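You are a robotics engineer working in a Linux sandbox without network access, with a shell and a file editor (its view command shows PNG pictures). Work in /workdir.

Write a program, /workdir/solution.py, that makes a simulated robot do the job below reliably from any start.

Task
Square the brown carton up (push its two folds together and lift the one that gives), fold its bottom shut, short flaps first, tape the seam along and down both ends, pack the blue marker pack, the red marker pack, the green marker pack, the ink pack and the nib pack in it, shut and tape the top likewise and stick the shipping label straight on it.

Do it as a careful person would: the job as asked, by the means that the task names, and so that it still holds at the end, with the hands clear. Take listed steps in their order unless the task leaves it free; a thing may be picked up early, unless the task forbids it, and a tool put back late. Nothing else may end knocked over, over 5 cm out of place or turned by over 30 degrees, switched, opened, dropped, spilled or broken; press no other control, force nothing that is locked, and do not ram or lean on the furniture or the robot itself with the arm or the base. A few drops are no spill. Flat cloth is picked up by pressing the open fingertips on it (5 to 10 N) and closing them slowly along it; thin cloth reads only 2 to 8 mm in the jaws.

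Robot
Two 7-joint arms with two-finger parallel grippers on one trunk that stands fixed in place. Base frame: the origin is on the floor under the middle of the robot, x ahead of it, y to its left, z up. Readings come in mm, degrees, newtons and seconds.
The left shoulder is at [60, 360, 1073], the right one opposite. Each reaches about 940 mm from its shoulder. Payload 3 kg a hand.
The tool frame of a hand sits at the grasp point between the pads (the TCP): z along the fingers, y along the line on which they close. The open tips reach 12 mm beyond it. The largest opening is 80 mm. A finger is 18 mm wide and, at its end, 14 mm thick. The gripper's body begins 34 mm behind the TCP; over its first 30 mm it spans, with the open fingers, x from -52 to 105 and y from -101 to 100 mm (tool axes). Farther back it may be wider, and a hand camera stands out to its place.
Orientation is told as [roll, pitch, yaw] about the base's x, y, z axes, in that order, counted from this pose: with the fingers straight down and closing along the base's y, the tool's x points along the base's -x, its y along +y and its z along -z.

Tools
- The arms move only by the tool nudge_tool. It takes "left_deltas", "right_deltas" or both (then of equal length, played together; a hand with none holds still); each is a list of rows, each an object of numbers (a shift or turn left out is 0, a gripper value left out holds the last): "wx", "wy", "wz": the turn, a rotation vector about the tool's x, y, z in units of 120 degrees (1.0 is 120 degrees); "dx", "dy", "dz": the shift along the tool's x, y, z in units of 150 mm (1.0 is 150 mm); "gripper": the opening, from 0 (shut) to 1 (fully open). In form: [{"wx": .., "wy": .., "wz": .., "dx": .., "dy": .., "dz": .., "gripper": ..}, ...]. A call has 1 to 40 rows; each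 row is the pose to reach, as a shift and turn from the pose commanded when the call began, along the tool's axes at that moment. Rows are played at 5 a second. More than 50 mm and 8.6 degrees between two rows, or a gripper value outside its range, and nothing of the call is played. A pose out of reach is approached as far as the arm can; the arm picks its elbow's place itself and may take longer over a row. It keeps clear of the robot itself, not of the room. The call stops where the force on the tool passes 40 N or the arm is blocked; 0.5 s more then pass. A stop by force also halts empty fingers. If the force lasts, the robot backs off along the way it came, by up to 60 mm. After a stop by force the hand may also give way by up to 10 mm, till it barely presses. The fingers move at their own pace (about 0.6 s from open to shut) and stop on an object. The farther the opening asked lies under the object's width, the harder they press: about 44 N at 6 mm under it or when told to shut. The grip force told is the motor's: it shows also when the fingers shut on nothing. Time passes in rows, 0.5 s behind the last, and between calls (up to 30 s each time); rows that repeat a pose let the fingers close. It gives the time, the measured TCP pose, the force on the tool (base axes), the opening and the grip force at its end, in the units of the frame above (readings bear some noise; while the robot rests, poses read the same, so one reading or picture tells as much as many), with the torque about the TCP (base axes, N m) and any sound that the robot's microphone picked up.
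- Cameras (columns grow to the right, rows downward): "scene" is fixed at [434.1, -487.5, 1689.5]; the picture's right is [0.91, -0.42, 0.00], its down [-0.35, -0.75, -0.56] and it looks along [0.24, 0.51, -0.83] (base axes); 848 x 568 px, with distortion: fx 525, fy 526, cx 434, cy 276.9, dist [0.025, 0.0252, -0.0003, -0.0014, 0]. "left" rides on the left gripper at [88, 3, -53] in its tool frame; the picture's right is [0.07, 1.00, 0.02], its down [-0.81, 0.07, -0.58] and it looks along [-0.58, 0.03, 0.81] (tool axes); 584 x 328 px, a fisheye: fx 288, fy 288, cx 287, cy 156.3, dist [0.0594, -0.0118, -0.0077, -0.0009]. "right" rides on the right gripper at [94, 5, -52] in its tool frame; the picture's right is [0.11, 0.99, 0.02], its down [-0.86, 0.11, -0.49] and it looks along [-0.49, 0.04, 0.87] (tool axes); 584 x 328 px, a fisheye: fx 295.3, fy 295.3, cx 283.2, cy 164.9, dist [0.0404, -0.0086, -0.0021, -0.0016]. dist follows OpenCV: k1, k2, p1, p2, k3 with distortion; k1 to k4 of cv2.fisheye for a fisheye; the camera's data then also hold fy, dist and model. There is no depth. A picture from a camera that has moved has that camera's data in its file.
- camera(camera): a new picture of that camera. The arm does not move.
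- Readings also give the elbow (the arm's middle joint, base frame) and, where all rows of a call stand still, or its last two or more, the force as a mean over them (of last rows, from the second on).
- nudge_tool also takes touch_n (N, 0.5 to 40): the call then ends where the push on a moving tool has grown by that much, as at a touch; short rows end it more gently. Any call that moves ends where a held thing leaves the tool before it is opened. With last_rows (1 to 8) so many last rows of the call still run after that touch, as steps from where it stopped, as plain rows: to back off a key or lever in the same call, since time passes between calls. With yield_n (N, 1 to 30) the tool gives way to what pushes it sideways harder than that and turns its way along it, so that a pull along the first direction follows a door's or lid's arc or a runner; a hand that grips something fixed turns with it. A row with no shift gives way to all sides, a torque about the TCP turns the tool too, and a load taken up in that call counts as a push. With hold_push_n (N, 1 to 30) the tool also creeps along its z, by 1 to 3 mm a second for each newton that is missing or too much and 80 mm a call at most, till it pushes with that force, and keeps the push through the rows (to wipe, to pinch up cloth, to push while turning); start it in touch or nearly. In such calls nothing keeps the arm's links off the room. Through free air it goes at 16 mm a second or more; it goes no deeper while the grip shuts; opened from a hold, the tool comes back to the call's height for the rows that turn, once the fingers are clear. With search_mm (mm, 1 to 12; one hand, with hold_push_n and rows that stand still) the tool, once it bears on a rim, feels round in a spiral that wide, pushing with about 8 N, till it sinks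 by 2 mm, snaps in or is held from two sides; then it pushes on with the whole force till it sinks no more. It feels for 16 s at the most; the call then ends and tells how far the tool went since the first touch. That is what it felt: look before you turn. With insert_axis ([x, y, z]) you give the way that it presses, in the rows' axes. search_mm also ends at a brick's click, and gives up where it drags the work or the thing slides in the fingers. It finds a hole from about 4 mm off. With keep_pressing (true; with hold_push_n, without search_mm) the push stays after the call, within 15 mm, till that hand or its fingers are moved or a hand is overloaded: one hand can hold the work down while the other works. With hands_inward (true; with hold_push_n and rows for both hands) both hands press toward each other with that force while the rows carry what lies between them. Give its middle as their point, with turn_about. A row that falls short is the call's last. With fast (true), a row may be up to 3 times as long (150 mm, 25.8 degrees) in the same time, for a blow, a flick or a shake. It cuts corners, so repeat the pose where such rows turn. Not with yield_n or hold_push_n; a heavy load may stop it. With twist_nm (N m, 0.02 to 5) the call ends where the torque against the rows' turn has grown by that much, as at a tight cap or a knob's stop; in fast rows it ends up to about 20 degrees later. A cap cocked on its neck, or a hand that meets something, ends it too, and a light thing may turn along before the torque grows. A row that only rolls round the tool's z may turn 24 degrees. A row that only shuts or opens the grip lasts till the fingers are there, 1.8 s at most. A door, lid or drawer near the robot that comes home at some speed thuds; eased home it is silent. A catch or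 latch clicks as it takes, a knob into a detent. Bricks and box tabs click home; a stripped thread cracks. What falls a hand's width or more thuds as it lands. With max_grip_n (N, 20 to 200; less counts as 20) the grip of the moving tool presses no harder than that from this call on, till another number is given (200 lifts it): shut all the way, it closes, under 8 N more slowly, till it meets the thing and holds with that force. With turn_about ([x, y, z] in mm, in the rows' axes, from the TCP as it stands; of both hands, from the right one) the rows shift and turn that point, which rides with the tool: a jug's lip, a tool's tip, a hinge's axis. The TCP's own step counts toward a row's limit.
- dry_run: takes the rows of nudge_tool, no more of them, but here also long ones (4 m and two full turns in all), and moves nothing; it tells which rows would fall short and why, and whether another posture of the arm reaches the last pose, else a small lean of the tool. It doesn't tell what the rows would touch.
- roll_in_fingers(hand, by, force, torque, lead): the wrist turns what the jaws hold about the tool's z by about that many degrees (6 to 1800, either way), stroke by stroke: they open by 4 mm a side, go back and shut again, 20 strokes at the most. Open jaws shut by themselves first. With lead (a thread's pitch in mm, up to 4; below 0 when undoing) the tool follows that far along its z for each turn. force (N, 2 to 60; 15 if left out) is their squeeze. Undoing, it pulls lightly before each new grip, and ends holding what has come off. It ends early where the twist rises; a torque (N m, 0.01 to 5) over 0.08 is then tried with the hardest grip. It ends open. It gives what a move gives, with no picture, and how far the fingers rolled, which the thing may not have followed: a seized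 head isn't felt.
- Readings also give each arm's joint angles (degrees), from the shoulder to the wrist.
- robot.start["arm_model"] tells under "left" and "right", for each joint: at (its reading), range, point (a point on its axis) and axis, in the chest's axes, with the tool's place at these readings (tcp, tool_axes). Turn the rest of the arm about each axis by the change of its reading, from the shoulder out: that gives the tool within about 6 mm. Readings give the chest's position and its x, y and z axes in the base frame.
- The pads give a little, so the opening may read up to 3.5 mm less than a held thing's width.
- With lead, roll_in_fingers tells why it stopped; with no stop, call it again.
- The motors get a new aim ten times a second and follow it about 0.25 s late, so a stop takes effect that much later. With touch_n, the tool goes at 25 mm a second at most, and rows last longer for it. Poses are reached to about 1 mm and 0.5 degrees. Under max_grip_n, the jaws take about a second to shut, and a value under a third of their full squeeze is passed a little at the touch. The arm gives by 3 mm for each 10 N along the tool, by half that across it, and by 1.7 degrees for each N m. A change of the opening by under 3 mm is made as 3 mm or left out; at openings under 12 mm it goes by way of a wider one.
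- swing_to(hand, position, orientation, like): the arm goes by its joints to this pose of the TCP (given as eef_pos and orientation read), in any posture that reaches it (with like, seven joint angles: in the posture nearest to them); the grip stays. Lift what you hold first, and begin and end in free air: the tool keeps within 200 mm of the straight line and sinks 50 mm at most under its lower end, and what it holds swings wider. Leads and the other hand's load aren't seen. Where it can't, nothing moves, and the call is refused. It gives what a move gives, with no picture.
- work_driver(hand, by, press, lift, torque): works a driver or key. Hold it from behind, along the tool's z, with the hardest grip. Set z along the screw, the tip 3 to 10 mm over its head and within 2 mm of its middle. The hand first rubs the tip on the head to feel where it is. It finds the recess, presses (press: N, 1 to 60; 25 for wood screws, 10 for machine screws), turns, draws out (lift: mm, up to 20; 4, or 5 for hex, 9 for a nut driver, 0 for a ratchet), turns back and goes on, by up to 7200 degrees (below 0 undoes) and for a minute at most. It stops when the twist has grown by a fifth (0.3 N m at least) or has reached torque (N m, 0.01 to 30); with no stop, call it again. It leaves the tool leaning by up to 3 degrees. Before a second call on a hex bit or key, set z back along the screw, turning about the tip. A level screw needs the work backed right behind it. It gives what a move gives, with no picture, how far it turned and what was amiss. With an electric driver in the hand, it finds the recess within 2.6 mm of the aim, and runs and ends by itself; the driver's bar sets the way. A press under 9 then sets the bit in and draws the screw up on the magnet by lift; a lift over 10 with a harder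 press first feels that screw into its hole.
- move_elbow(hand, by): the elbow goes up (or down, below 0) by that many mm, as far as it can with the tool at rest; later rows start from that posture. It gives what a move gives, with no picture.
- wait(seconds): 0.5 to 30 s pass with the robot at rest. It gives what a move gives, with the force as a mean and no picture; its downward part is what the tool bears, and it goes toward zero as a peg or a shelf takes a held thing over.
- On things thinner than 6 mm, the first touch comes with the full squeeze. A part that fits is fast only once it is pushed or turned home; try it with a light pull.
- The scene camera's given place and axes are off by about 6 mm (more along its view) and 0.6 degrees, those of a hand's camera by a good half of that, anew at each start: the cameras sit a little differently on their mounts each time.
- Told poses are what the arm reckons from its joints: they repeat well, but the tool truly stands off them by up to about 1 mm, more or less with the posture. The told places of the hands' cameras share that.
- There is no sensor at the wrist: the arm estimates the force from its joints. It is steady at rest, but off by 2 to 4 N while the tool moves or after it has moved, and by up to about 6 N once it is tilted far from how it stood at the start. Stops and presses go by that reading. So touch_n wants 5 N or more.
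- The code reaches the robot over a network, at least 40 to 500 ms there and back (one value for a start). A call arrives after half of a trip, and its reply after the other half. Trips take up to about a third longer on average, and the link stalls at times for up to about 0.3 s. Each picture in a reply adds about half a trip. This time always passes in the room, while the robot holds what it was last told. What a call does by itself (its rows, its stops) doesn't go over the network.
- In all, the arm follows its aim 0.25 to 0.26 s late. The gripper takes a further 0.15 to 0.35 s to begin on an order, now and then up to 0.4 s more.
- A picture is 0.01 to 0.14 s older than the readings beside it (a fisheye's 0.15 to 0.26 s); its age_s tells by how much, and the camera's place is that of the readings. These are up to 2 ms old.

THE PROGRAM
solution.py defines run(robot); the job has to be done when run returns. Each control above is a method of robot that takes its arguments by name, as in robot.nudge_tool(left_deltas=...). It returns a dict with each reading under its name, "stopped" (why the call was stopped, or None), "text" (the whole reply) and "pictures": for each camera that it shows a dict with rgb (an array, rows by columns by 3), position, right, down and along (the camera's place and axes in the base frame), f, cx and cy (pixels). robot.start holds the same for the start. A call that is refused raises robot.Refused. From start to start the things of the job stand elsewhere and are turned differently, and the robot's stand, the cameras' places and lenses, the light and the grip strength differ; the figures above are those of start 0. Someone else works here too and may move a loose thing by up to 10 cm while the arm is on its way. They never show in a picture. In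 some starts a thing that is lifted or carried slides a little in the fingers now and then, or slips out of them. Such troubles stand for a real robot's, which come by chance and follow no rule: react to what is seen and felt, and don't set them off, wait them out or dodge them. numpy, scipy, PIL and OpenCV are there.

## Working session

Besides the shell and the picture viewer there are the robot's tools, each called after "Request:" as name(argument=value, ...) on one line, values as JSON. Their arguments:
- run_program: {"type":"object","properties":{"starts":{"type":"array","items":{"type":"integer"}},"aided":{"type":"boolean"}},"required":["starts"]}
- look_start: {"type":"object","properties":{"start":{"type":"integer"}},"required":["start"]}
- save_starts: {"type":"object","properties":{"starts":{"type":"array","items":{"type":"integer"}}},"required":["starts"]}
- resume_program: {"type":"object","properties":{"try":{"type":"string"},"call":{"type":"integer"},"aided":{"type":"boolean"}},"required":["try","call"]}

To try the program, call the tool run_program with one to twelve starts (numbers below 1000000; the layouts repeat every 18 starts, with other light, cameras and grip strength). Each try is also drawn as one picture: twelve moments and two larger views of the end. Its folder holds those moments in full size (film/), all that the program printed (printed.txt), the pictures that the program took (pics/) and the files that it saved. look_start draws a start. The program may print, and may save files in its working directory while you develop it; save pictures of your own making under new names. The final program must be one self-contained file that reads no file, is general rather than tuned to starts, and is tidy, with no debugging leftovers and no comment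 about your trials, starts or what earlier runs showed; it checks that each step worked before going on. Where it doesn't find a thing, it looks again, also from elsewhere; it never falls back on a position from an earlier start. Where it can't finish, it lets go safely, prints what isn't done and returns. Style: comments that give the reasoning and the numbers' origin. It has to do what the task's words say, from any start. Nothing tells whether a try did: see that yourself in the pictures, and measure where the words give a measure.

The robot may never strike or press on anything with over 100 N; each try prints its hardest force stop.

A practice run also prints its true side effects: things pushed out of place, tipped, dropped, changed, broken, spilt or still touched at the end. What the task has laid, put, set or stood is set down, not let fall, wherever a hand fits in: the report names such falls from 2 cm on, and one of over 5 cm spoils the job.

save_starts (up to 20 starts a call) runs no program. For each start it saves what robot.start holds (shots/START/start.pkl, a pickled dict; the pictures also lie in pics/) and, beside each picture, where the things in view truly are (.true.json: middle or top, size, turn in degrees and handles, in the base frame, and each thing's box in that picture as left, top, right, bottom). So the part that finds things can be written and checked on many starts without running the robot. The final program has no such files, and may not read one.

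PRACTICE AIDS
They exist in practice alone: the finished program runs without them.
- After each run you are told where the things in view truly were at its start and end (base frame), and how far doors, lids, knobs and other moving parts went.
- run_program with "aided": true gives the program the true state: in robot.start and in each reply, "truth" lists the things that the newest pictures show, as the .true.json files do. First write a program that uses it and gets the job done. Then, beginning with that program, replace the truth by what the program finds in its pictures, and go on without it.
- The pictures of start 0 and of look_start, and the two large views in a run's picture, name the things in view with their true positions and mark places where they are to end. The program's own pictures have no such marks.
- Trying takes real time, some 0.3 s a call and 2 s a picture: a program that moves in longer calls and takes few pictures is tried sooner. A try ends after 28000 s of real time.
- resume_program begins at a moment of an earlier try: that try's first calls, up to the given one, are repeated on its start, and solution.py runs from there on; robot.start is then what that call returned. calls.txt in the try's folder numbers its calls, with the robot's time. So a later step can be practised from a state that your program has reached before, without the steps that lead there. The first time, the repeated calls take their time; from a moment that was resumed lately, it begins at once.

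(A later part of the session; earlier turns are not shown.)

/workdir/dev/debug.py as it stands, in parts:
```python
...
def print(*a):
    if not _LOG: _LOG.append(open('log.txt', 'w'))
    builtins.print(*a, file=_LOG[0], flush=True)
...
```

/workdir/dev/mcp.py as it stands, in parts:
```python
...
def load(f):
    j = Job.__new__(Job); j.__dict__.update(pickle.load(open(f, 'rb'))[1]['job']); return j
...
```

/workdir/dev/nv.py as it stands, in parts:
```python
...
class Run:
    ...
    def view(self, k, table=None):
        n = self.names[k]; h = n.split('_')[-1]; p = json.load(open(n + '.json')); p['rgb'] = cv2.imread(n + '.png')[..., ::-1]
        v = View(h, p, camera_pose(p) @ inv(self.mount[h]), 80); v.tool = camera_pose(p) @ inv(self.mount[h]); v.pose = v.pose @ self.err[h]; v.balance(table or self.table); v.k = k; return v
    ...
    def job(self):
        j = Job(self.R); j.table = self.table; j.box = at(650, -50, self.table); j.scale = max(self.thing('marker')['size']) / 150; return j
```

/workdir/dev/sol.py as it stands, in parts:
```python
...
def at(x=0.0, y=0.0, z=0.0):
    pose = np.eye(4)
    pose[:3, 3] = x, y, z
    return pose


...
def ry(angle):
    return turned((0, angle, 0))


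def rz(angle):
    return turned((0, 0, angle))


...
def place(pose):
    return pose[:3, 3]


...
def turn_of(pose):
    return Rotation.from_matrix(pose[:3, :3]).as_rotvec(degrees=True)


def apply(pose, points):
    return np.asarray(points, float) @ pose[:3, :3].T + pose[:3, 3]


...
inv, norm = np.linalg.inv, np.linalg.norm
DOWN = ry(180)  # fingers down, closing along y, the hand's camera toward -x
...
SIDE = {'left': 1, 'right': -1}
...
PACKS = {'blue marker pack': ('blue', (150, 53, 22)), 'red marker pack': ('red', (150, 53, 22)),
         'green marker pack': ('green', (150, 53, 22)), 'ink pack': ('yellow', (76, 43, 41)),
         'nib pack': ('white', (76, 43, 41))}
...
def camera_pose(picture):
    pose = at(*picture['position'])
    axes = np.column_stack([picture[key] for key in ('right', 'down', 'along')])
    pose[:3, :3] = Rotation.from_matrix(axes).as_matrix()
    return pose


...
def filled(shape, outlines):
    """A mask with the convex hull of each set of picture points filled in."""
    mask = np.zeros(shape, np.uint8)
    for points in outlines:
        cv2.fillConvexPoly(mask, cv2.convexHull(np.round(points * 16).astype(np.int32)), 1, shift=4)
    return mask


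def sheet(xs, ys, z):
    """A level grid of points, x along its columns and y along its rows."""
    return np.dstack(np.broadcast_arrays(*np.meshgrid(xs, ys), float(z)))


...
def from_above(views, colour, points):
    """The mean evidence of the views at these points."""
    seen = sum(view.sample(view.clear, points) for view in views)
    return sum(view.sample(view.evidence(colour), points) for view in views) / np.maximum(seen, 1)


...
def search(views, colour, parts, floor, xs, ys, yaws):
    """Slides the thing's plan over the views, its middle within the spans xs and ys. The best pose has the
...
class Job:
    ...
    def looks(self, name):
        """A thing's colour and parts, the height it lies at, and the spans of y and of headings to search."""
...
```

```bash
cd /workdir/dev; cat > n6.py <<'EOF'
import os; os.environ['OMP_NUM_THREADS']='1'
from nv import *
import sol as N, final_run118 as O
from multiprocessing import Pool
cv2.setNumThreads(1)
def rival(views, parts, floor, xs, ys, yaws, p):
    cell=3; half=int(norm(np.vstack(parts)[:, :2], axis=1).max()/cell)+8
    xs,ys=(np.arange(lo-half*cell,hi+half*cell,cell) for lo,hi in (xs,ys))
    plan=from_above(views,'white',sheet(xs,ys,floor+np.vstack(parts)[:,2].mean())); M=None
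    for a in yaws:
        i=filled((2*half+1,)*2,[apply(rz(a),q)[:,:2]/cell+half for q in parts]); ar=cv2.dilate(i,None,iterations=7)-cv2.dilate(i,None,iterations=2)
        m=cv2.filter2D(plan,-1,i/i.sum()-ar/ar.sum())[half:-half,half:-half]; M=m if M is None else np.maximum(M,m)
    X,Y=np.meshgrid(xs[half:-half],ys[half:-half]); M[np.hypot(X-p[0],Y-p[1])<60]=-9
    k=M.argmax(); return round(float(M.max()),2),int(X.flat[k]),int(Y.flat[k])
def one(run):
    r=Run(run); j=r.job(); j.table=r.table=r.table+1.5; res=[]
    def cmp(tag,vs,name,around=None):
        colour,parts,floor,ys,yaws=j.looks(name)
        w=lambda h:((430,1130),ys) if around is None else [(c-h,c+h) for c in around[:2]]
        o=O.search(vs,colour,parts,floor,*w(270),yaws); n=N.search(vs,colour,parts,floor,*w(150),yaws)
        rv=rival(vs,parts,floor,*w(150),yaws,n[1:3]) if colour=='white' else None
        res.append((run,tag,vs[0].k,name,o,n,rv)); return np.array(n[1:3])
    ks=sorted(r.names); sv=[r.view(k,740) for k in ks[1:11]]
    j.box=at(*cmp('survey',sv,'flat carton'),j.table)
    where={n:cmp('survey',sv,n) for n in (*PACKS,'tape gun','label')}
    hand=lambda k:r.names[k].split('_')[-1]
    P={k:camera_pose(json.load(open(r.names[k]+'.json')))@inv(r.mount[hand(k)]) for k in ks[11:]}
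    ins=[k for k in P if hand(k)=='left' and min(norm(turn_of(inv(rz(-75+s)@ry(22)@DOWN)@P[k])) for s in (0,15,-15,25))<1.5]
    if ins: j.box=at(*apply(P[ins[0]]@r.mount['left'],(0,0,400)))
    left=list(PACKS); ks=list(P); last=None
    for a,b in zip(ks,ks[1:]):
        h=hand(a)
        if h==hand(b) and norm(turn_of(inv(rz(70*SIDE[h])@P[a])@P[b]))<2:
            vs=[r.view(a),r.view(b)]
            if h=='left':
                for n in left: where[n]=cmp('twice',vs,n)
            else:
                n='label' if norm(apply(P[a]@r.mount[h],(0,0,320))[:2]-where['label'])<25 else 'tape gun'; where[n]=cmp('twice',vs,n)
        elif h=='left' and place(P[a])[2]<r.table+168 and a>200 and left:
            g=place(P[a]@at(z=110))[:2]; last=n=min(left,key=lambda n:norm((where[n]-g)*(1,.3))); cmp('confirm',[r.view(a)],n,where[n])
        elif a in ins and left and last==left[0]:
            cmp('in',[r.view(a)],left[0],place(j.box))
            if res[-1][5][0]>1.0: left.pop(0)
    return res
if __name__=='__main__':
    runs=[f"{r}.{d.split('start')[-1]}" for r in (120,117,112,111) for d in sorted(glob.glob(f'/workdir/runs/{r}_*'))]
    R=[]
    with Pool(2) as p:
        for x in p.imap(one,runs): R+=x; pickle.dump(R,open('/workdir/tmp/n6.pkl','wb')); print(x[0][0],len(x),flush=True)
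EOF
time python3 n6.py | tr '\n' ';'
```

```text
120.230 55;120.231 45;120.232 42;120.233 67;120.234 46;120.235 51;120.236 39;120.237 42;120.238 42;120.239 42;120.240 48;120.241 45;117.218 39;117.219 51;117.220 42;117.221 45;117.222 42;117.223 51;117.224 15;117.225 44;117.226 59;117.227 41;117.228 42;117.229 57;112.210 52;112.211 70;112.212 47;112.213 41;112.214 42;112.215 42;112.216 38;112.217 63;112.5004 39;112.70013 41;111.200 39;111.201 42;111.202 47;111.203 42;111.204 42;111.205 51;111.206 46;111.207 47;111.208 48;111.209 41;
real	5m28.098s
user	10m8.001s
sys	0m26.776s
```

```bash
cd /workdir/dev; cat > n7.py <<'EOF'
import pickle, numpy as np
R=pickle.load(open('/workdir/tmp/n6.pkl','rb')); f=lambda t:(round(t[0],2),int(t[1]),int(t[2]),t[3])
print(len(R),'searches; differing:')
for run,tag,k,name,o,n,rv in R:
    if np.hypot(o[1]-n[1],o[2]-n[2])>6: print(' ',run,tag,k,name,f(o),f(n),rv)
for name in ('nib pack','label'):
  for tag in ('survey','twice','confirm','in'):
    L=sorted([(round(n[0]-rv[0],2),run,k,f(n),rv) for run,t,k,nm,o,n,rv in R if t==tag and nm==name])
    if L:
        c=[x[3][0] for x in L]; print(name,tag,len(L),'contrast min/5%/med',min(c),np.percentile(c,5).round(2),np.median(c),'rival max',max(x[4][0] for x in L))
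        for x in L[:5]: print('    ',x)
EOF
python3 n7.py
```

```text
2012 searches; differing:
  120.230 confirm 666 nib pack (1.68, 571, 209, 90) (1.68, 844, 296, 100) (0.67, 970, 200)
  112.211 confirm 540 nib pack (1.68, 577, 256, 90) (1.67, 850, 388, 100) (0.61, 736, 241)
  112.213 twice 396 tape gun (0.67, 1087, -750, -10) (0.66, 739, -381, -60) None
nib pack survey 44 contrast min/5%/med 1.65 1.71 1.75 rival max 1.05
     (0.64, '112.215', 5, (1.67, 880, 147, 90), (1.03, 1000, 57))
     (0.66, '120.233', 4, (1.71, 883, 147, 100), (1.05, 997, 60))
     (0.7, '112.217', 4, (1.75, 856, 189, 100), (1.05, 994, 111))
     (0.72, '117.221', 5, (1.73, 919, 396, 110), (1.01, 1051, 216))
     (0.73, '112.5004', 5, (1.72, 850, 363, 80), (0.99, 1009, 597))
nib pack twice 325 contrast min/5%/med 1.57 1.74 1.78 rival max 1.57
     (0.17, '111.200', 381, (1.74, 886, 314, 120), (1.57, 1099, 311))
     (0.22, '120.234', 445, (1.78, 850, 363, 80), (1.56, 1006, 300))
     (0.24, '117.218', 403, (1.75, 886, 314, 120), (1.51, 1102, 308))
     (0.28, '120.230', 454, (1.74, 880, 296, 100), (1.46, 526, 281))
     (0.28, '120.230', 510, (1.73, 880, 296, 100), (1.45, 532, 290))
nib pack confirm 78 contrast min/5%/med 1.52 1.67 1.72 rival max 1.4
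     (0.29, '112.5004', 533, (1.69, 850, 359, 80), (1.4, 994, 305))
     (0.41, '120.230', 574, (1.72, 883, 296, 100), (1.31, 1006, 194))
     (0.44, '112.212', 496, (1.73, 883, 299, 100), (1.29, 1006, 197))
     (0.45, '111.207', 518, (1.52, 919, 355, 70), (1.07, 1012, 262))
     (0.52, '117.225', 526, (1.74, 862, 354, 70), (1.22, 1003, 267))
nib pack in 41 contrast min/5%/med 1.75 1.77 1.88 rival max 1.57
     (0.36, '120.239', 511, (1.84, 625, -35, 90), (1.48, 532, 144))
     (0.37, '111.207', 553, (1.88, 595, -58, 90), (1.51, 502, 112))
     (0.38, '117.222', 519, (1.95, 617, -85, 90), (1.57, 515, 88))
     (0.38, '120.238', 510, (1.9, 602, -80, 90), (1.52, 515, 108))
     (0.39, '112.211', 627, (1.82, 616, -19, 80), (1.43, 505, 145))
label survey 44 contrast min/5%/med 1.67 1.71 1.79 rival max 1.06
     (0.69, '111.200', 5, (1.75, 826, -335, 6), (1.06, 1078, -596))
     (0.81, '112.70013', 5, (1.76, 829, -338, 6), (0.95, 1030, -653))
     (0.85, '112.213', 5, (1.67, 730, -494, -6), (0.82, 1024, -665))
     (0.87, '111.208', 5, (1.8, 754, -401, 30), (0.93, 1075, -638))
     (0.88, '120.240', 5, (1.74, 865, -440, 6), (0.86, 1069, -167))
label twice 37 contrast min/5%/med 1.85 1.85 1.88 rival max 1.36
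     (0.51, '111.200', 668, (1.87, 829, -338, 6), (1.36, 550, -233))
     (0.53, '112.70013', 655, (1.87, 829, -338, 6), (1.34, 535, -218))
     (0.6, '117.218', 641, (1.86, 829, -338, 6), (1.26, 556, -239))
     (0.72, '117.227', 702, (1.88, 829, -338, 6), (1.16, 556, -239))
     (0.74, '117.225', 732, (1.88, 775, -443, -12), (1.14, 430, -413))
```

```bash
cd /workdir; cat dev/src/10_geometry.py dev/src/20_arms.py
```

```text
"""Squares a flat carton up, shuts and tapes its bottom, packs it, shuts, tapes and labels its top.

Lengths are in mm, angles in degrees, forces in N. A pose is a 4 x 4 matrix, so that
`box @ at(0, 0, 50) @ DOWN` reads: 50 mm over the box's foot, fingers straight down.

Only shapes and colours are known beforehand. Where each thing is, is found by fitting its outline
to pictures from the hands' cameras; the table's height is seen first and then felt.
"""
import contextlib
import itertools
import re

import cv2
import numpy as np
from scipy.optimize import least_squares, minimize
from scipy.spatial.transform import Rotation


# ------------------------------------------------------------------------------------ geometry

def at(x=0.0, y=0.0, z=0.0):
    pose = np.eye(4)
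    pose[:3, 3] = x, y, z
    return pose


def turned(vector):
    pose = np.eye(4)
    pose[:3, :3] = cv2.Rodrigues(np.radians(np.array(vector, float)))[0]
    return pose


def rx(angle):
    return turned((angle, 0, 0))


def ry(angle):
    return turned((0, angle, 0))


def rz(angle):
    return turned((0, 0, angle))


def sin(angle):
    return np.sin(np.radians(angle))


def cos(angle):
    return np.cos(np.radians(angle))


def wrap(angle, period=360):
    return (angle + period / 2) % period - period / 2


def bearing(vector):
    return np.degrees(np.arctan2(vector[1], vector[0]))


def place(pose):
    return pose[:3, 3]


def yaw(pose):
    return bearing(pose[:, 0])


def turn_of(pose):
    return Rotation.from_matrix(pose[:3, :3]).as_rotvec(degrees=True)


def apply(pose, points):
    return np.asarray(points, float) @ pose[:3, :3].T + pose[:3, 3]


def placed(pose, parts):
    return [apply(pose, part) for part in parts]


def slid(pose, x, y, heading):
    """The pose shifted over the table and turned on the spot."""
    return at(x, y) @ at(*place(pose)) @ rz(heading) @ at(*-place(pose)) @ pose


def blend(a, b, share):
    """The pose that lies this share of the straight way, and of the shortest turn, from a to b."""
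    return at(*(place(b) - place(a)) * share) @ a @ turned(turn_of(inv(a) @ b) * share)


def block(xs, ys, zs):
    """All combinations of the given coordinates: with two of each, the corners of a block."""
    return np.array(list(itertools.product(xs, ys, zs)), float)


def drum(x, y, radius, zs):
    return np.array([(x + radius * cos(angle), y + radius * sin(angle), z) for z in zs for angle in range(0, 360, 15)])


inv, norm = np.linalg.inv, np.linalg.norm
DOWN = ry(180)  # fingers down, closing along y, the hand's camera toward -x
DOWNWARD = np.array([0.0, 0.0, -1.0])
SIDE = {'left': 1, 'right': -1}
OTHER = {'left': 'right', 'right': 'left'}


class Setback(Exception):
    """A step did not go as planned."""


# ---------------------------------------------------------------------------------------- arms

SHOULDER = {hand: np.array([60, 360 * side, 1073]) for hand, side in SIDE.items()}
ELBOW_UP = [20, 30, 0, 100, 0, 60, -45]  # joint angles; the last is the middle of its range


class Arms:
    """Turns poses in the base frame into the rows of nudge_tool, and keeps the latest readings."""

    def __init__(self, robot):
        self.robot = robot
        self.reply = robot.start
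        self.aim = {hand: self.pose(hand) for hand in SIDE}
        self.heard = []
        self.model, self.first = robot.start['arm_model'], dict(self.aim)

    def pose(self, hand):
        roll, pitch, heading = self.reply[hand + '_orientation']
        return at(*self.reply[hand + '_eef_pos']) @ rz(heading) @ ry(pitch) @ rx(roll) @ DOWN

    def gap(self, hand):
        return self.reply[hand + '_finger_gap']

    def holds(self, hand):
        """The grip force shows on shut empty jaws too, but they read 0 mm, and even a label reads 0.3."""
        return self.reply[hand + '_grip_force'] > 8 and self.gap(hand) > 0.15

    def torque(self, hand):
        return np.array(self.reply[hand + '_torque'], float)

    def lag(self, hand):
        """How far the hand is held off its aim. The arm is a spring, so this tells of contact
        without the drift of the force reading."""
        return place(self.pose(hand)) - place(self.aim[hand])

    def move(self, ways, step=40, turn=8, settle=0, **options):
        """ways: for each hand a stop or a list of stops; a stop is a pose, or (pose, opening).
        Both hands pass their n-th stops together. step and turn are the most a row may take (the
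        robot allows 50 and 8.6); settle repeats the last row so often, for the lagging arm to arrive."""
        ways = {hand: way if isinstance(way, list) else [way] for hand, way in ways.items()}
        rows, last = [], {hand: self.aim[hand] for hand in ways}
        for n in range(max(map(len, ways.values()))):
            stops = {hand: way[min(n, len(way) - 1)] for hand, way in ways.items()}
            stops = {hand: s if isinstance(s, tuple) else (s, None) for hand, s in stops.items()}
            legs = [inv(last[hand]) @ pose for hand, (pose, _) in stops.items()]
            count = 1 + int(max(max(norm(place(leg)) / step, norm(turn_of(leg)) / turn) for leg in legs))
            rows += [{hand: (blend(last[hand], pose, (k + 1) / count), gap) for hand, (pose, gap) in stops.items()}
                     for k in range(count)]
            last = {hand: pose for hand, (pose, _) in stops.items()}
        rows += rows[-1:] * settle
        for first in range(0, len(rows), 40):  # the most rows that a call takes
            self._play(rows[first:first + 40], options)

    def _play(self, rows, options):
        deltas = {hand + '_deltas': [self._delta(hand, *row[hand]) for row in rows] for hand in rows[0]}
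        self._note(self.robot.nudge_tool(**deltas, **options), {hand: pose for hand, (pose, _) in rows[-1].items()})

    def tool(self, hand, joints):
        """The hand's pose at these joint angles."""
        model, pose = self.model[hand], at()
        for point, axis, change in zip(model['point'], model['axis'], np.subtract(joints, model['at'])):
            point = np.add(point, self.reply['chest position'])
            pose = pose @ at(*point) @ turned(np.multiply(axis, change)) @ at(*-point)
        return pose @ self.first[hand]

    def posture(self, hand, pose):
        """Joint angles for this pose, with the elbow up and all joints well off their stops."""
        low, high = np.transpose(self.model[hand]['range'])

        def faults(joints):  # the miss weighs most; the eighth power only counts close to a stop
            miss = inv(pose) @ self.tool(hand, joints)
            return np.r_[place(miss), 4 * turn_of(miss), (joints - ELBOW_UP) * (1, 1, 2, 0.5, 1, 1, 0.3) / 100,
                         2 * ((2 * joints - low - high) / (high - low)) ** 8]

        seeds = [ELBOW_UP[:4] + [twist, 60, roll] for twist, roll in ((0, -150), (0, 60), (80, -45), (-80, -45))]
        postures = [least_squares(faults, seed, ftol=1e-3, max_nfev=40) for seed in seeds]
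        return min(postures, key=lambda found: found.cost).x

    def swing(self, hand, pose, joints):
        """Goes by the joints, which a straight move may leave twisted. Tells whether there was a way."""
        angles = Rotation.from_matrix((pose @ DOWN)[:3, :3]).as_euler('xyz', degrees=True)
        try:
            reply = self.robot.swing_to(hand=hand, position=place(pose).tolist(), orientation=angles.tolist(),
                                        like=joints.tolist())
        except self.robot.Refused:
            return False
        self._note(reply, {hand: pose})
        return True

    def _note(self, reply, goals):
        self.reply, text = reply, reply['text']
        self.heard += re.findall(r'\b(rip|snap)\b', text)  # tape coming off the roll, and being cut
        why = reply['stopped'] or ('out of reach' if 'out of reach' in text else None)
        for hand, pose in goals.items():
            self.aim[hand] = self.pose(hand) if why else pose
        if why:
            raise Setback(f'the arm stopped ({why})')

    def _delta(self, hand, pose, gap):
        leg = inv(self.aim[hand]) @ pose
        delta = dict(zip(('dx', 'dy', 'dz', 'wx', 'wy', 'wz'), np.r_[place(leg) / 150, turn_of(leg) / 120].tolist()))
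        if gap is not None:
            delta['gripper'] = float(np.clip(gap / 80, 0, 1))
        return delta

    def grip(self, hand, gap, **options):
        self.move({hand: (self.aim[hand], gap)}, settle=3, **options)
        return self.gap(hand)

    def held_off(self, hand, direction):
        return -self.lag(hand) @ direction

    def press(self, hand, direction, depth, most):
        """Goes on, by at most `most`, until something holds the hand `depth` off its aim. Arm and card
        together give about 1 mm for each 2 N."""
        gone = 0
        while (missing := depth - self.held_off(hand, direction)) > 0.7:
            if gone > most:
                raise Setback('found nothing to press on')
            self.move({hand: at(*direction * missing) @ self.aim[hand]}, step=1.4, settle=2)
            gone += missing


def spare_reach(hand, pose):
    """How much farther the arm could stretch. By the arm model the wrist lies 207 mm behind the
    TCP and 88 mm to one side, and gets no farther than 719 mm from the shoulder."""
    x, y, z = apply(inv(pose), SHOULDER[hand])
    return 719 - np.hypot(np.hypot(x, y) - 88, z + 207)


def spare_twist(hand, pose):
    """How much nearer the hand could come to pointing level and straight away from its shoulder:
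    the fifth joint stops 16 degrees short of that."""
    outward = (apply(pose, (0, 0, -207)) - SHOULDER[hand])[:2]
    return np.degrees(np.arccos(pose[:2, 2] @ outward / norm(outward))) - 16


def drawn_in(hand, pose):
    """A pose in free air, moved level toward the shoulder as far as the arm needs."""
    while spare_reach(hand, pose) < 15:
        pose = at(*(SHOULDER[hand] - place(pose))[:2] / 200) @ pose
    return pose


def hand_points(pose, gap):
    """Points on the fingers, the palm, the box beside it, the camera and the flange, by the hand's sizes."""
    fingers = [block((-9, 0, 9), (s * gap / 2, s * (gap / 2 + thick)), (z,))
               for s in (1, -1) for z, thick in ((12, 14), (-7, 17), (-22, 26))]
    return apply(pose, np.vstack(fingers + [
        block((-20, 20), range(-100, 101, 20), (-34, -95)), block((-52,), (-16, 16), (-44,)),
        block((75, 110), (-12, 12), (-48, -82)), block((-45, 0, 45), (-45, 0, 45), (-110, -160))]))


def wrist_points(hand, pose):
    """Points under the wrist, which lies toward the shoulder and bulges 130 mm to the side."""
    inward = bearing(apply(inv(pose), SHOULDER[hand]))
    return apply(pose @ rz(inward), block((50, 90, 130, 170), range(-130, 131, 26), (-165,)))


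def clearance(points, obstacles):
    """The least distance of the points from the obstacles (pose, corners of a block); below 0 inside."""
    least = np.inf
    for pose, corners in obstacles:
        local = apply(inv(pose), points)
        out = np.maximum(corners.min(0) - local, local - corners.max(0))
        least = min(least, (norm(np.maximum(out, 0), axis=1) + np.minimum(out.max(1), 0)).min())
    return least


def surface(corners):
    """Points at most 20 mm apart on the edges of a block."""
    low, high = corners.min(0), corners.max(0)
    points = block(*(np.linspace(a, b, 2 + int((b - a) / 20)) for a, b in zip(low, high)))
    return points[((points == low) | (points == high)).sum(1) > 1]
```

```bash
cd /workdir; sed -n 266,295p dev/src/50_job.py; sed -n 349,783p dev/src/50_job.py
```

```text
    # -- squaring up

    def room_at_folds(self, flat):
        """The tightest margin for squaring the carton up where it lies so, and for taking it afterwards."""
        first, last = squaring_poses(2, -16), squaring_poses(133, 0)
        hands = np.vstack([hand_points(flat @ first['left'], 0), hand_points(flat @ first['right'], 80)])
        reach = min(spare_reach(hand, flat @ poses[hand]) for poses in (first, last) for hand in SIDE)
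        twist = spare_twist('right', flat @ lying_pinch(77)) - 8  # the carton may turn by 8 degrees as it opens
        walls = apply(flat, brick(110, 2 * FOLD, 0))
        return min(clearance(hands, self.obstacles()), reach, twist, self.on_table(walls))

    def make_room(self):
        """Slides the flat carton under the fingertips to where both hands fit beside its folds."""
        start, rim, obstacles = self.box, surface(np.vstack(FLAT)), self.obstacles()
        tight = min(clearance(apply(start, rim), obstacles), 5)

        def merit(goal):  # enough room, nothing brushed on the way, and no longer a way than needed
            way = min(clearance(apply(blend(start, goal, share), rim), obstacles) for share in (0.15, 0.4, 0.7, 1))
            return (min(self.room_at_folds(goal), 16) + 2 * min(way - tight, 0)
                    - 0.02 * norm(place(goal) - place(start)) - 0.03 * abs(yaw(goal) - yaw(start)))

        shifts = block(range(-120, 41, 20), range(-60, 61, 10), range(-28, 15, 7))
        goal = max((at(x, y) @ start @ rz(turn) for x, y, turn in shifts), key=merit)
        tips = at(-30, 0, 12) @ DOWN
        hand = max(SIDE, key=lambda hand: spare_reach(hand, start @ tips))
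        self.travel({OTHER[hand]: (REST[OTHER[hand]], 80), hand: (at(z=200) @ start @ tips, 80)}, settle=3)
        self.confirm('flat carton', hand)
        self.drag(hand, start @ tips, goal @ inv(start))
        self.box = goal

    # -- standing up

    def station(self, heading, needs, keep_free=()):
        """The carton's best place: on the table, clear of the things, and with each needed
        (hand, pose on the carton) within reach. The tightest of these margins counts the most."""
        rim, obstacles = surface(brick(2 * HALF_L, 2 * HALF_W, 20)), self.obstacles()
        hands = np.vstack([hand_points(pose, 30) for _, pose in needs])

        def merit(box):
            margins = [clearance(apply(box, rim), obstacles + list(keep_free)) - 10,
                       self.on_table(apply(box, rim * (0.88, 1, 1))) + 5,  # an end may overhang a little
                       clearance(apply(box, hands), obstacles)]
            margins += [min(spare_reach(hand, box @ pose) / 2, 2 * spare_twist(hand, box @ pose))
                        for hand, pose in needs]
            return -sum(np.exp(-margin / 12) for margin in margins)

        spots = block(range(590, 701, 10), range(-140, 161, 10), (self.table,))  # where both arms can work
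        return max((at(*spot) @ rz(heading) for spot in spots), key=merit)

    def folding_station(self):
        needs = [(hand, short_flap_stroke(self.hinge, -side)[-1]) for hand, side in SIDE.items()]
        needs += [('right', top_pinch(self.hinge, 0)), ('left', side_pinch(self.hinge, 1, 70, 50))]
        if self.hinge == HINGE_TOP:
            needs += [('left', packing_poses(name, self.scale)[2]) for name in PACKS]
        return self.station(ACROSS, needs)

    def stand_up(self):
        """The right hand takes the upper bottom flap and stands the carton on its open top."""
        angle = self.find_tube()
        self.hinge = HINGE_BOTTOM
        self.stand(self.box @ lying_pinch(angle), top_pinch(self.hinge, 0))
        self.box = self.box @ at(-HALF_W * cos(angle))  # still skewed, its middle lies beside that of the held wall

    def stand(self, flap, hold):
        """Takes the lying carton by the flap on top, lets it swing down and stands it across the table."""
        self.travel({'left': (REST['left'], 80), 'right': (flap @ at(z=-70), 50)})
        self.pinch('right', flap)
        goal = self.folding_station()
        # The hand rises as it turns down, so that the carton's lowest edge stays off the table.
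        way = [at(z=rise) @ flap @ rx(-turn) for turn, rise in ((0, 15), (30, 120), (60, 170), (90, 170))]
        self.arms.move({'right': way + [at(z=85) @ goal @ hold]}, step=20, turn=6, settle=2)
        self.arms.move({'right': goal @ hold}, step=10, settle=2)
        self.let_go('right')
        self.box, self.tallest, self.longs, self.shorts = goal, self.hinge + FLAP, (0, 0), (0, 0)

    # -- flaps

    def find_box(self):
        """Measures where the carton is, and how its long flaps stand. Returns the pictures."""
        def shape(x, y, heading, *longs):
            return placed(slid(self.box, x, y, heading), standing_box(self.hinge, longs, self.shorts))

        for step in (8, 20, 30):
            guess, spread = np.array([0.0, 0, 0, *self.longs]), np.array([step, step, step / 2, 8, 8])
            views = self.watch(self.hinge)
            (x, y, heading, *longs), match = fit(views, 'brown', shape, guess, spread)
            self.box = slid(self.box, x, y, heading)
            if match > 0.4 and np.hypot(x, y) < 30:  # packs inside take up to half of the match
                self.longs = longs
                return views
        raise Setback('the carton does not stand as it should')

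    def fold_shorts(self):
        """Both short flaps at once: the two pushes cancel, where one alone would slide or shear the
        carton. Going in between the long flaps, the short ones draw it fully square."""
        if self.hinge == HINGE_TOP:
            self.find_box()
        strokes = {hand: [self.box @ pose for pose in short_flap_stroke(self.hinge, -side)]
                   for hand, side in SIDE.items()}
        self.travel({hand: (stroke[0], 0) for hand, stroke in strokes.items()})
        self.arms.move({hand: stroke[1] for hand, stroke in strokes.items()}, step=20)
        self.arms.move({hand: stroke[2:] for hand, stroke in strokes.items()}, step=7, turn=4, settle=2)
        lags = [norm(self.arms.lag(hand)) for hand in strokes]  # a free flap holds its hand off by 2 to 4 mm
        self.arms.move({hand: at(z=110) @ stroke[-1] for hand, stroke in strokes.items()}, step=20)
        if min(lags) < 1.2 or max(lags) > 7:
            self.find_box()
            raise Setback('a short flap was missed or has jammed')
        self.shorts = (55, 55)

    def hold_shorts_down(self):
        """A finger that misses its flap is wedged aside by the flap's tip, which tells where to try next."""
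        shift = -8 if self.hinge == HINGE_BOTTOM else 0  # the empty tube gives way by that much
        for _ in range(3):
            way = [self.box @ at(shift) @ hold_shorts(self.hinge, *stage) for stage in HOLD_SHORTS]
            self.arms.move({'right': way}, step=7, settle=2)
            aside = self.arms.lag('right') @ self.box[:3, 0]
            if abs(aside) < 1.8:  # a free hand is within 1 mm of its aim
                return
            self.arms.move({'right': self.box @ hold_shorts(self.hinge, up=70)}, step=15)
            shift -= 4 * np.sign(aside)
        raise Setback('the hand did not get on both short flaps')

    def fold_longs(self):
        """The short flaps have sprung half open and would block the long ones, so the open right
        hand holds both down until the first long flap covers them."""
        self.find_box()
        arms, box, hinge, (front, back) = self.arms, self.box, self.hinge, self.longs

        def roll(side, start, end):
            angles = np.linspace(start, end, 2 + int(abs(end - start) / 5))
            arms.move({'left': [box @ side_pinch(hinge, side, angle) for angle in angles]}, settle=1)

        def crease(side):
            """The finger under the flap is in the way of the last 20 degrees, so the right hand takes over.
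            A flap that has been bent outward springs back farther and is pressed right down."""
            def tips(angle, up=0):
                return at(z=up) @ box @ press_long(hinge, side, angle)

            arms.move({'right': [tips(60, 55), tips(56)]}, step=15)
            self.let_go('left', 14)
            arms.move({'right': [tips(70), tips(94 if hinge == HINGE_TOP else 87)]}, step=5, settle=2)
            arms.move({'right': [tips(55), tips(45, 70)]}, step=12)

        back = max(back, -45)  # the wrist rolls no farther out; the jaws draw a flap up that lies lower
        self.travel({'left': (box @ side_pinch(hinge, 1, back, 50), 36 - back / 2),
                     'right': (box @ hold_shorts(hinge, 25, 72, 120), 80)})
        if self.shorts != COVERED:
            self.pinch('left', box @ side_pinch(hinge, 1, back))
            self.hold_shorts_down()
            roll(1, back, 60)
            arms.move({'right': box @ hold_shorts(hinge, up=90)}, step=20)
            crease(1)
            self.longs, self.shorts = (front, CREASED), COVERED
        arms.move({'left': (box @ side_pinch(hinge, -1, front, 50), 36)})
        self.pinch('left', box @ side_pinch(hinge, -1, front))
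        roll(-1, front, 60)
        crease(-1)
        arms.move({'left': box @ side_pinch(hinge, -1, 20, 70)})  # off the last joint's stop
        self.longs = (CREASED, CREASED)
        self.find_box()
        if min(self.longs) < 15:
            raise Setback('a long flap has sprung right open')

    def turn_box(self):
        """The right hand takes the back flap and slides the carton round for taping."""
        self.find_box()
        hold = top_pinch(self.hinge, min(self.longs[1], 36))  # leaning more, the palm would meet the front wall
        needs = [('right', roller(HALF_L + 40, self.hinge - 55, 0)),
                 ('right', roller(-HALF_L - 40, self.hinge - 40, -50)), ('left', hold_top(self.hinge))]
        guns = self.gun_place(self.obstacles('tape gun'), gun_rise), self.where['tape gun']
        goal = self.station(ALONG, needs, [(gun, GUN_ROOM) for gun in guns])
        self.travel({'left': (REST['left'], 80), 'right': (self.box @ hold @ at(z=-55), 36)})
        self.pinch('right', self.box @ hold)
        way = [at(z=2) @ blend(self.box, goal, share) @ hold for share in np.linspace(0, 1, 16)]
        self.arms.move({'right': way + [goal @ hold]}, step=10, settle=1)
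        self.let_go('right')
        self.box = goal

    # -- taping

    def gun_place(self, obstacles, way, enough=6):
        """Where the gun lies, if the hand has room to take it up that way there; else the nearest such place."""
        start, body = self.where['tape gun'], np.vstack([surface(part) for part in GUN])

        def room(gun):
            poses = way(gun)
            swept = [apply(pose @ inv(poses[0]) @ gun, body) for pose in poses[::3]]
            swept += [hand_points(pose, 56) for pose in poses[::2]]
            between = [apply(blend(start, gun, share), body) for share in (0.3, 0.6)]
            reach = min(spare_reach('right', poses[end]) for end in (0, -1))
            return min(clearance(np.vstack(swept), obstacles), clearance(np.vstack(between), obstacles) + 5,
                       self.on_table(apply(gun, GUN[0])) - 60, reach - 5)

        def merit(gun):  # enough room, and no longer a way than needed
            return min(room(gun), 16) - 0.02 * norm(place(gun - start)) - 0.03 * abs(yaw(inv(start) @ gun))

        if room(start) > enough:
            return start
        shifts = block(range(-280, 61, 20), range(-120, 121, 15), range(-20, 21, 10))
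        return max((slid(start, *shift) for shift in shifts), key=merit)

    def around_gun(self):
        return self.obstacles('tape gun') + [(self.box, brick(2 * HALF_L, 2 * HALF_W + 10, self.tallest))]

    def grip_gun(self, grip):
        """The handle is 24 mm wide; on edge, the gun is taken by its roll, which is 50 mm wide."""
        opening = 80 if on_edge(self.where['tape gun']) else 56
        self.travel({'right': (drawn_in('right', at(z=80) @ grip), opening)})  # from the feeder's height on, slowly
        self.arms.move({'right': grip}, step=10, settle=1)
        if not 16 < self.arms.grip('right', 0) < opening - 16:
            self.let_go('right', opening)
            raise Setback('the fingers missed the tape gun')
        if self.gun_home is None:
            self.gun_home = self.where['tape gun']

    def slide_gun(self, goal):
        """By the handle, in the very fingertips, which keeps the palm higher than the label's feeder.
        Where a fallen gun's handle is not to be had, the hand presses on its roll instead, or takes
        one that stands on edge by its nose, a wedge that points 21 degrees aside."""
        def way(spot, higher, turn=0):
            return [gun_hold(gun @ spot, (0, 0, 29), higher, heading + turn) for gun in (start, goal)]

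        def room(ends):
            return min(min(spare_reach('right', pose), clearance(hand_points(pose, 56), obstacles), 2) for pose in ends)

        start, obstacles = self.where['tape gun'], self.around_gun()
        heading = wrap(yaw(start) - 45, 180) + 45 - yaw(start)  # of two ways round, the better for the last joint
        ways = [way(at(along, -17), 0 if on_edge(start) else 18) for along in (-68, -130)]
        if on_edge(start):
            ways.append(way(at(144, -51) @ rz(-21), 0))
        grip, end = max(ways, key=room)
        if self.gun_home is None or on_edge(start) or room((grip, end)) > 0:
            self.grip_gun(grip)
            self.arms.move({'right': end}, step=8, turn=3, settle=1)
            self.let_go('right', self.arms.gap('right') + 30)
        else:
            tips, _ = max((way(at(30, -5), 39, turn) for turn in (90, -90)), key=room)
            self.travel({'right': (at(z=60) @ tips, 56)})
            self.drag('right', tips, goal @ inv(start))
        self.where['tape gun'] = goal

    def find_gun(self):
        self.find(['tape gun'], 'right', 400)
        return self.where['tape gun']

    def clear_gun(self, way):
        """Gets the gun to where it can be taken up."""
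        for enough in (6, 3, 0, 0):
            goal = self.gun_place(self.around_gun(), way, enough)
            if goal is self.where['tape gun']:
                return goal
            self.slide_gun(goal)
            self.find_gun()
        raise Setback('there is no room to take the tape gun up')

    def turn_gun(self):
        """Hangs a fallen gun from the fingers and lays it down nose outward. An overturned one hangs
        nose inward and is swung through under the hand."""
        gun = self.clear_gun(hanging_way)
        goal, overturned = self.gun_home @ at(-80), gun[2, 2] < 0
        turn = wrap(yaw(goal) + 180 * overturned - yaw(gun) + 20) - 20
        heading = 180 * (turn > 100)  # keeps the last joint within its range
        up, down = hanging_way(gun, heading), hanging_way(goal, heading + 180 * overturned)[::-1]
        self.grip_gun(up[0])
        self.arms.move({'right': up}, step=15)
        shift = place(down[0] - up[-1])[:2]
        self.carry_gun(*(at(z=110) @ slid(up[-1], *shift * share, turn * share) for share in np.linspace(0, 1, 5)))
        leans = np.array((55, 55, 50, 40, 30, 20, 10, 0)) * overturned
        down = [at(*place(pose)) @ turned(-lean * goal[:3, 1]) @ at(*-place(pose)) @ pose
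                for pose, lean in zip(down, leans)]
        self.carry_gun(at(z=30) @ down[0])
        self.arms.move({'right': down + [self.gun_home @ inv(goal) @ down[-1]]}, step=12, settle=1)
        self.let_go('right', 56)

    def tip_gun(self):
        """A gun that has landed on edge is taken by its roll, where it balances, and set down leaning
        past its tipping point (22 degrees), so that it lies down on its proper side."""
        grip = gun_hold(self.clear_gun(lambda gun: [gun_hold(gun, AXLE, 34)]), AXLE, 34)
        leaning = self.gun_home @ at(40, 52) @ rx(30) @ at(0, 29, place(grip)[2] - self.table) @ DOWN
        self.grip_gun(grip)
        self.travel({'right': (at(z=60) @ leaning, None)}, hang=90)
        self.arms.move({'right': leaning}, step=6, settle=1)
        self.let_go('right', 80)

    def fetch_gun(self):
        """Finds the gun, and sees to it that it lies on its proper side with the handle toward the robot."""
        for _ in range(4):
            gun = self.find_gun()
            if self.gun_home is None or gun[2, 2] > 0.5 and abs(yaw(gun)) < 65:
                return
            if on_edge(gun):
                self.tip_gun()
            else:
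                self.turn_gun()
            self.where['tape gun'] = self.gun_home
        raise Setback('the tape gun does not lie as it should')

    def take_gun(self):
        self.find_box()
        self.fetch_gun()
        gun = self.clear_gun(gun_rise)
        self.grip_gun(gun @ GUN_GRIP)
        self.gun_slip = 0.0
        self.arms.move({'right': gun_rise(gun)}, step=30, settle=1)

    def carry_gun(self, *stops):
        """Through free air. Half way through a turn the wrist is farther out than at either end."""
        legs = itertools.pairwise((self.arms.aim['right'], *stops))
        way = [drawn_in('right', blend(*leg, share)) for leg in legs for share in (0.25, 0.5, 0.75, 1)]
        self.arms.move({'right': way}, step=30, turn=7)

    def roll(self, *stops, step=4, twist=0):
        """Each stop: the roller's place along the seam, its height, and the gun's lean."""
        way = [self.box @ roller(*stop) @ at(self.gun_slip) @ rz(twist) for stop in stops]
        self.arms.move({'right': way}, step=step, turn=4, settle=2)

    def tape_end(self, end, depths, lean):
        """Rolls over an end wall with about 4 N. Tape comes off with a rip every 20 mm; where none is
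        heard, the wrist turns on. That prises weak jaws open a little, and then they pass on more force."""
        def push():
            return abs((arms.torque('right') - free) @ self.box[:3, 1]) / lever

        arms, twist, heights = self.arms, 0, self.hinge - np.array(depths)
        self.roll((end * (ROLLER_AT_END + 5), heights[0], lean), step=12)
        lever, free, rips = place(roller(0, 0, lean))[2] / 1000, arms.torque('right'), arms.heard.count('rip')
        for due, height in enumerate(heights, rips + 1):
            stop = end * (ROLLER_AT_END - 42 * lever), height, lean  # the wrist gives more, the longer the lever
            self.roll(stop, twist=twist)
            while arms.heard.count('rip') < due and abs(twist) < 15 and push() < 6:
                twist += end
                self.roll(stop, twist=twist)
        return twist

    def tape(self):
        """Up the far end, along the seam and down the near end. The roller would catch on the carton's
        edges, so it rounds them in the air."""
        arms, box, hinge = self.arms, self.box, self.hinge
        wall, top = ROLLER_AT_END, hinge + CARD / 2 + 12
        self.carry_gun(box @ GUN_ASIDE)
        self.roll((wall + 16, 130, 0), step=30)
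        # The left hand shuts the long flaps and holds the carton until the tape does.
        tips = box @ at(0, FLAP * (sin(self.longs[0]) - sin(self.longs[1])) / 2)
        self.travel({'left': (tips @ straddle(hinge, 95), 80)})
        arms.move({'left': tips @ straddle(hinge, 62)}, step=12)
        way = [(box @ straddle(hinge, up), gap) for up, gap in ((58, 50), (43, 34), (28, 30), (13, 30))]
        arms.move({'left': way}, step=5, settle=2)  # the fingers close in along the arcs of the flaps' tips
        if arms.lag('left')[2] > 12:
            raise Setback('the long flaps did not shut')
        arms.press('left', DOWNWARD, 6, 12)
        self.tape_end(1, (40, 22, 5), -8)
        self.roll((wall, hinge - 2, -8), (wall + 2, top + 4, -8), (wall - 10, top + 14, -4), (100, top + 14, 0))
        # Tape sticks from 4.5 N on; 3.7 mm give 7 N. Where the roller lands tells how the gun sits in the fingers.
        arms.press('right', DOWNWARD, 3.7, 25)
        self.gun_slip = place(arms.pose('right') - box @ roller(100, top, 0))[2]
        self.roll((20, top - 3.7, -5))
        # The tape now holds the flaps. The left hand makes way, and steadies the carton for the near end.
        arms.move({'left': [(box @ straddle(hinge, 80), 80), (box @ at(-60, 140) @ straddle(hinge, 100), 0),
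                            box @ at(-80, 240, 100) @ hold_top(hinge)]}, step=20)
        self.roll((-102, top - 3.7, -15))
        self.roll((-106, top + 5, -15), (-wall, top + 5, -40), (-wall - 5, top - 3, -50), step=12)
        arms.move({'left': [box @ at(0, 100, 80) @ hold_top(hinge), box @ at(z=5) @ hold_top(hinge)]})
        arms.press('left', DOWNWARD, 8, 25)
        twist = self.tape_end(-1, (5, 22, 40), -50)
        for lean in (-47, -44, -41, -38, -35):  # this brings the blade to the wall
            self.roll((5 - wall, hinge - 40, lean), twist=twist)
            if arms.heard[-1:] == ['snap']:  # cut, and no more tape has come off since
                self.longs = self.shorts = TAPED
                break
        self.roll((-40 - wall, hinge - 40, lean), step=8)
        self.roll((-30 - wall, hinge - 10, -15), step=15)
        if self.shorts != TAPED:
            raise Setback('the tape was not cut')

    def put_gun(self):
        """From wherever the taping ended: up off the carton, aside, and down as it was taken up."""
        now, way = self.arms.aim['right'], [pose @ at(self.gun_slip) for pose in gun_rise(self.where['tape gun'])[::-1]]
        along = place(inv(self.box) @ now)[0]
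        clear = at(*self.box[:3, 0] * np.clip(along, -15, 15)) @ now
        with contextlib.suppress(Setback):  # the taping may have ended at a joint's stop
            self.carry_gun(clear)
        self.rest('left')
        clear = at(z=max(0, self.table + self.hinge + 240 - place(now)[2])) @ clear
        self.carry_gun(clear, at(*-200 * self.box[:3, 1]) @ clear, self.box @ GUN_ASIDE, way[0])
        self.arms.move({'right': way}, step=15, settle=2)
        self.arms.grip('right', 56)
        self.arms.move({'right': at(z=100) @ way[-1]})

    def return_gun(self):
        """It has to end within 50 mm and 30 degrees of where it lay; the limits here leave a margin."""
        for limit in (20, 30, 40):
            self.fetch_gun()
            off = inv(self.gun_home) @ self.where['tape gun']
            if norm(place(off)) < limit and abs(yaw(off)) < limit / 2:
                return
            self.slide_gun(self.gun_home)
        raise Setback('the tape gun is not back in its place')

    def tape_seam(self):
        if self.shorts == TAPED:  # an earlier attempt got as far as the cut, and may have lost the gun after it
            self.return_gun()
        else:
            try:
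                self.take_gun()
                self.tape()
            finally:
                if self.arms.holds('right'):
                    self.put_gun()
        views = self.find_box()
        lid = self.box @ at(z=self.hinge + CARD / 2)
        self.travel({hand: (drawn_in(hand, lid @ pose), 80) for hand, pose in TAPE_VIEWS.items()}, settle=3)
        if bare_places(views + [self.eyes.shoot(hand, self.table) for hand in SIDE], lid):
            self.shorts = COVERED
            raise Setback('the tape has a gap')

    # -- turning over

    def tumble(self):
        """Both hands clasp the carton and lay it on its far end, its open top toward the robot."""
        def both(box, gap):
            return {hand: box @ clasp(side, gap) for hand, side in SIDE.items()}

        def turning(tilt, height):
            middle = blend(self.box @ at(-65), at(*place(self.box)) @ at(20), tilt / 90)
            return middle @ at(z=height) @ ry(tilt) @ at(65, 0, -150)

        self.travel({hand: (pose, 36) for hand, pose in both(self.box, 25).items()})
        self.arms.move(both(self.box, -6), step=5, settle=2)  # 6 mm of overlap make about 12 N
        # The carton's far lower edge is 233 mm from the fingers and has to stay off the table.
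        stages = [(0, 230), *((tilt, 250) for tilt in range(15, 76, 15)), (90, 210)]
        ways = [both(turning(*stage), -6) for stage in stages]
        self.arms.move({hand: [way[hand] for way in ways] for hand in SIDE}, step=15, turn=6)
        lying = turning(90, HALF_L + CARD / 2 + 65)
        self.arms.move(both(lying, -6), step=5, settle=2)
        self.arms.move(both(lying, 25), step=6)
        self.box = lying @ at(z=HINGE_BOTTOM + CARD / 2) @ ry(180)  # from now on its frame lies on its bottom
        self.hinge, self.longs, self.shorts = HINGE_TOP, (0, 0), (0, 0)

    def stand_upright(self):
        """The second quarter turn, by the short top flap that lies uppermost."""
        self.find_box()
        self.stand(self.box @ END_PINCH, END_PINCH)

    # -- packing

    def fold_out(self):
        """The palm is wider than the carton. With the long flaps bent out, it gets 74 mm deeper."""
        self.find_box()
        far = max(SIDE, key=lambda hand: spare_reach(hand, self.box @ fold_out_stroke(hand, 1, 60)))
        sides = {hand: 1 if hand == far else -1 for hand in SIDE}

        def strokes(angles):
            return {hand: [self.box @ fold_out_stroke(hand, side, angle) for angle in angles]
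                    for hand, side in sides.items()}

        above = {hand: at(z=45) @ way[0] for hand, way in strokes([-6]).items()}
        self.travel({OTHER[far]: (at(-130) @ above[OTHER[far]], 0)})  # there is no room to turn side by side
        self.travel({far: (above[far], 0)})
        self.arms.move(above)
        self.arms.move(strokes([-6, *range(10, 111, 20)]), step=7, settle=2)
        self.arms.move(strokes([85, 60, 42]), step=10)
        self.longs = (-54, -54)
        self.find_box()
        if max(self.longs) > -30:
            raise Setback('a long flap is still upright')
```

```bash
cd /workdir/dev; python3 build.py final; cp ../solution.py final_run121.py; rm -rf src_121; cp -r src src_121; awk 'length>120' ../solution.py | wc -l; python3 -m pyflakes ../solution.py 2>&1 | head
```

```text
0
python3.13: No module named pyflakes
```

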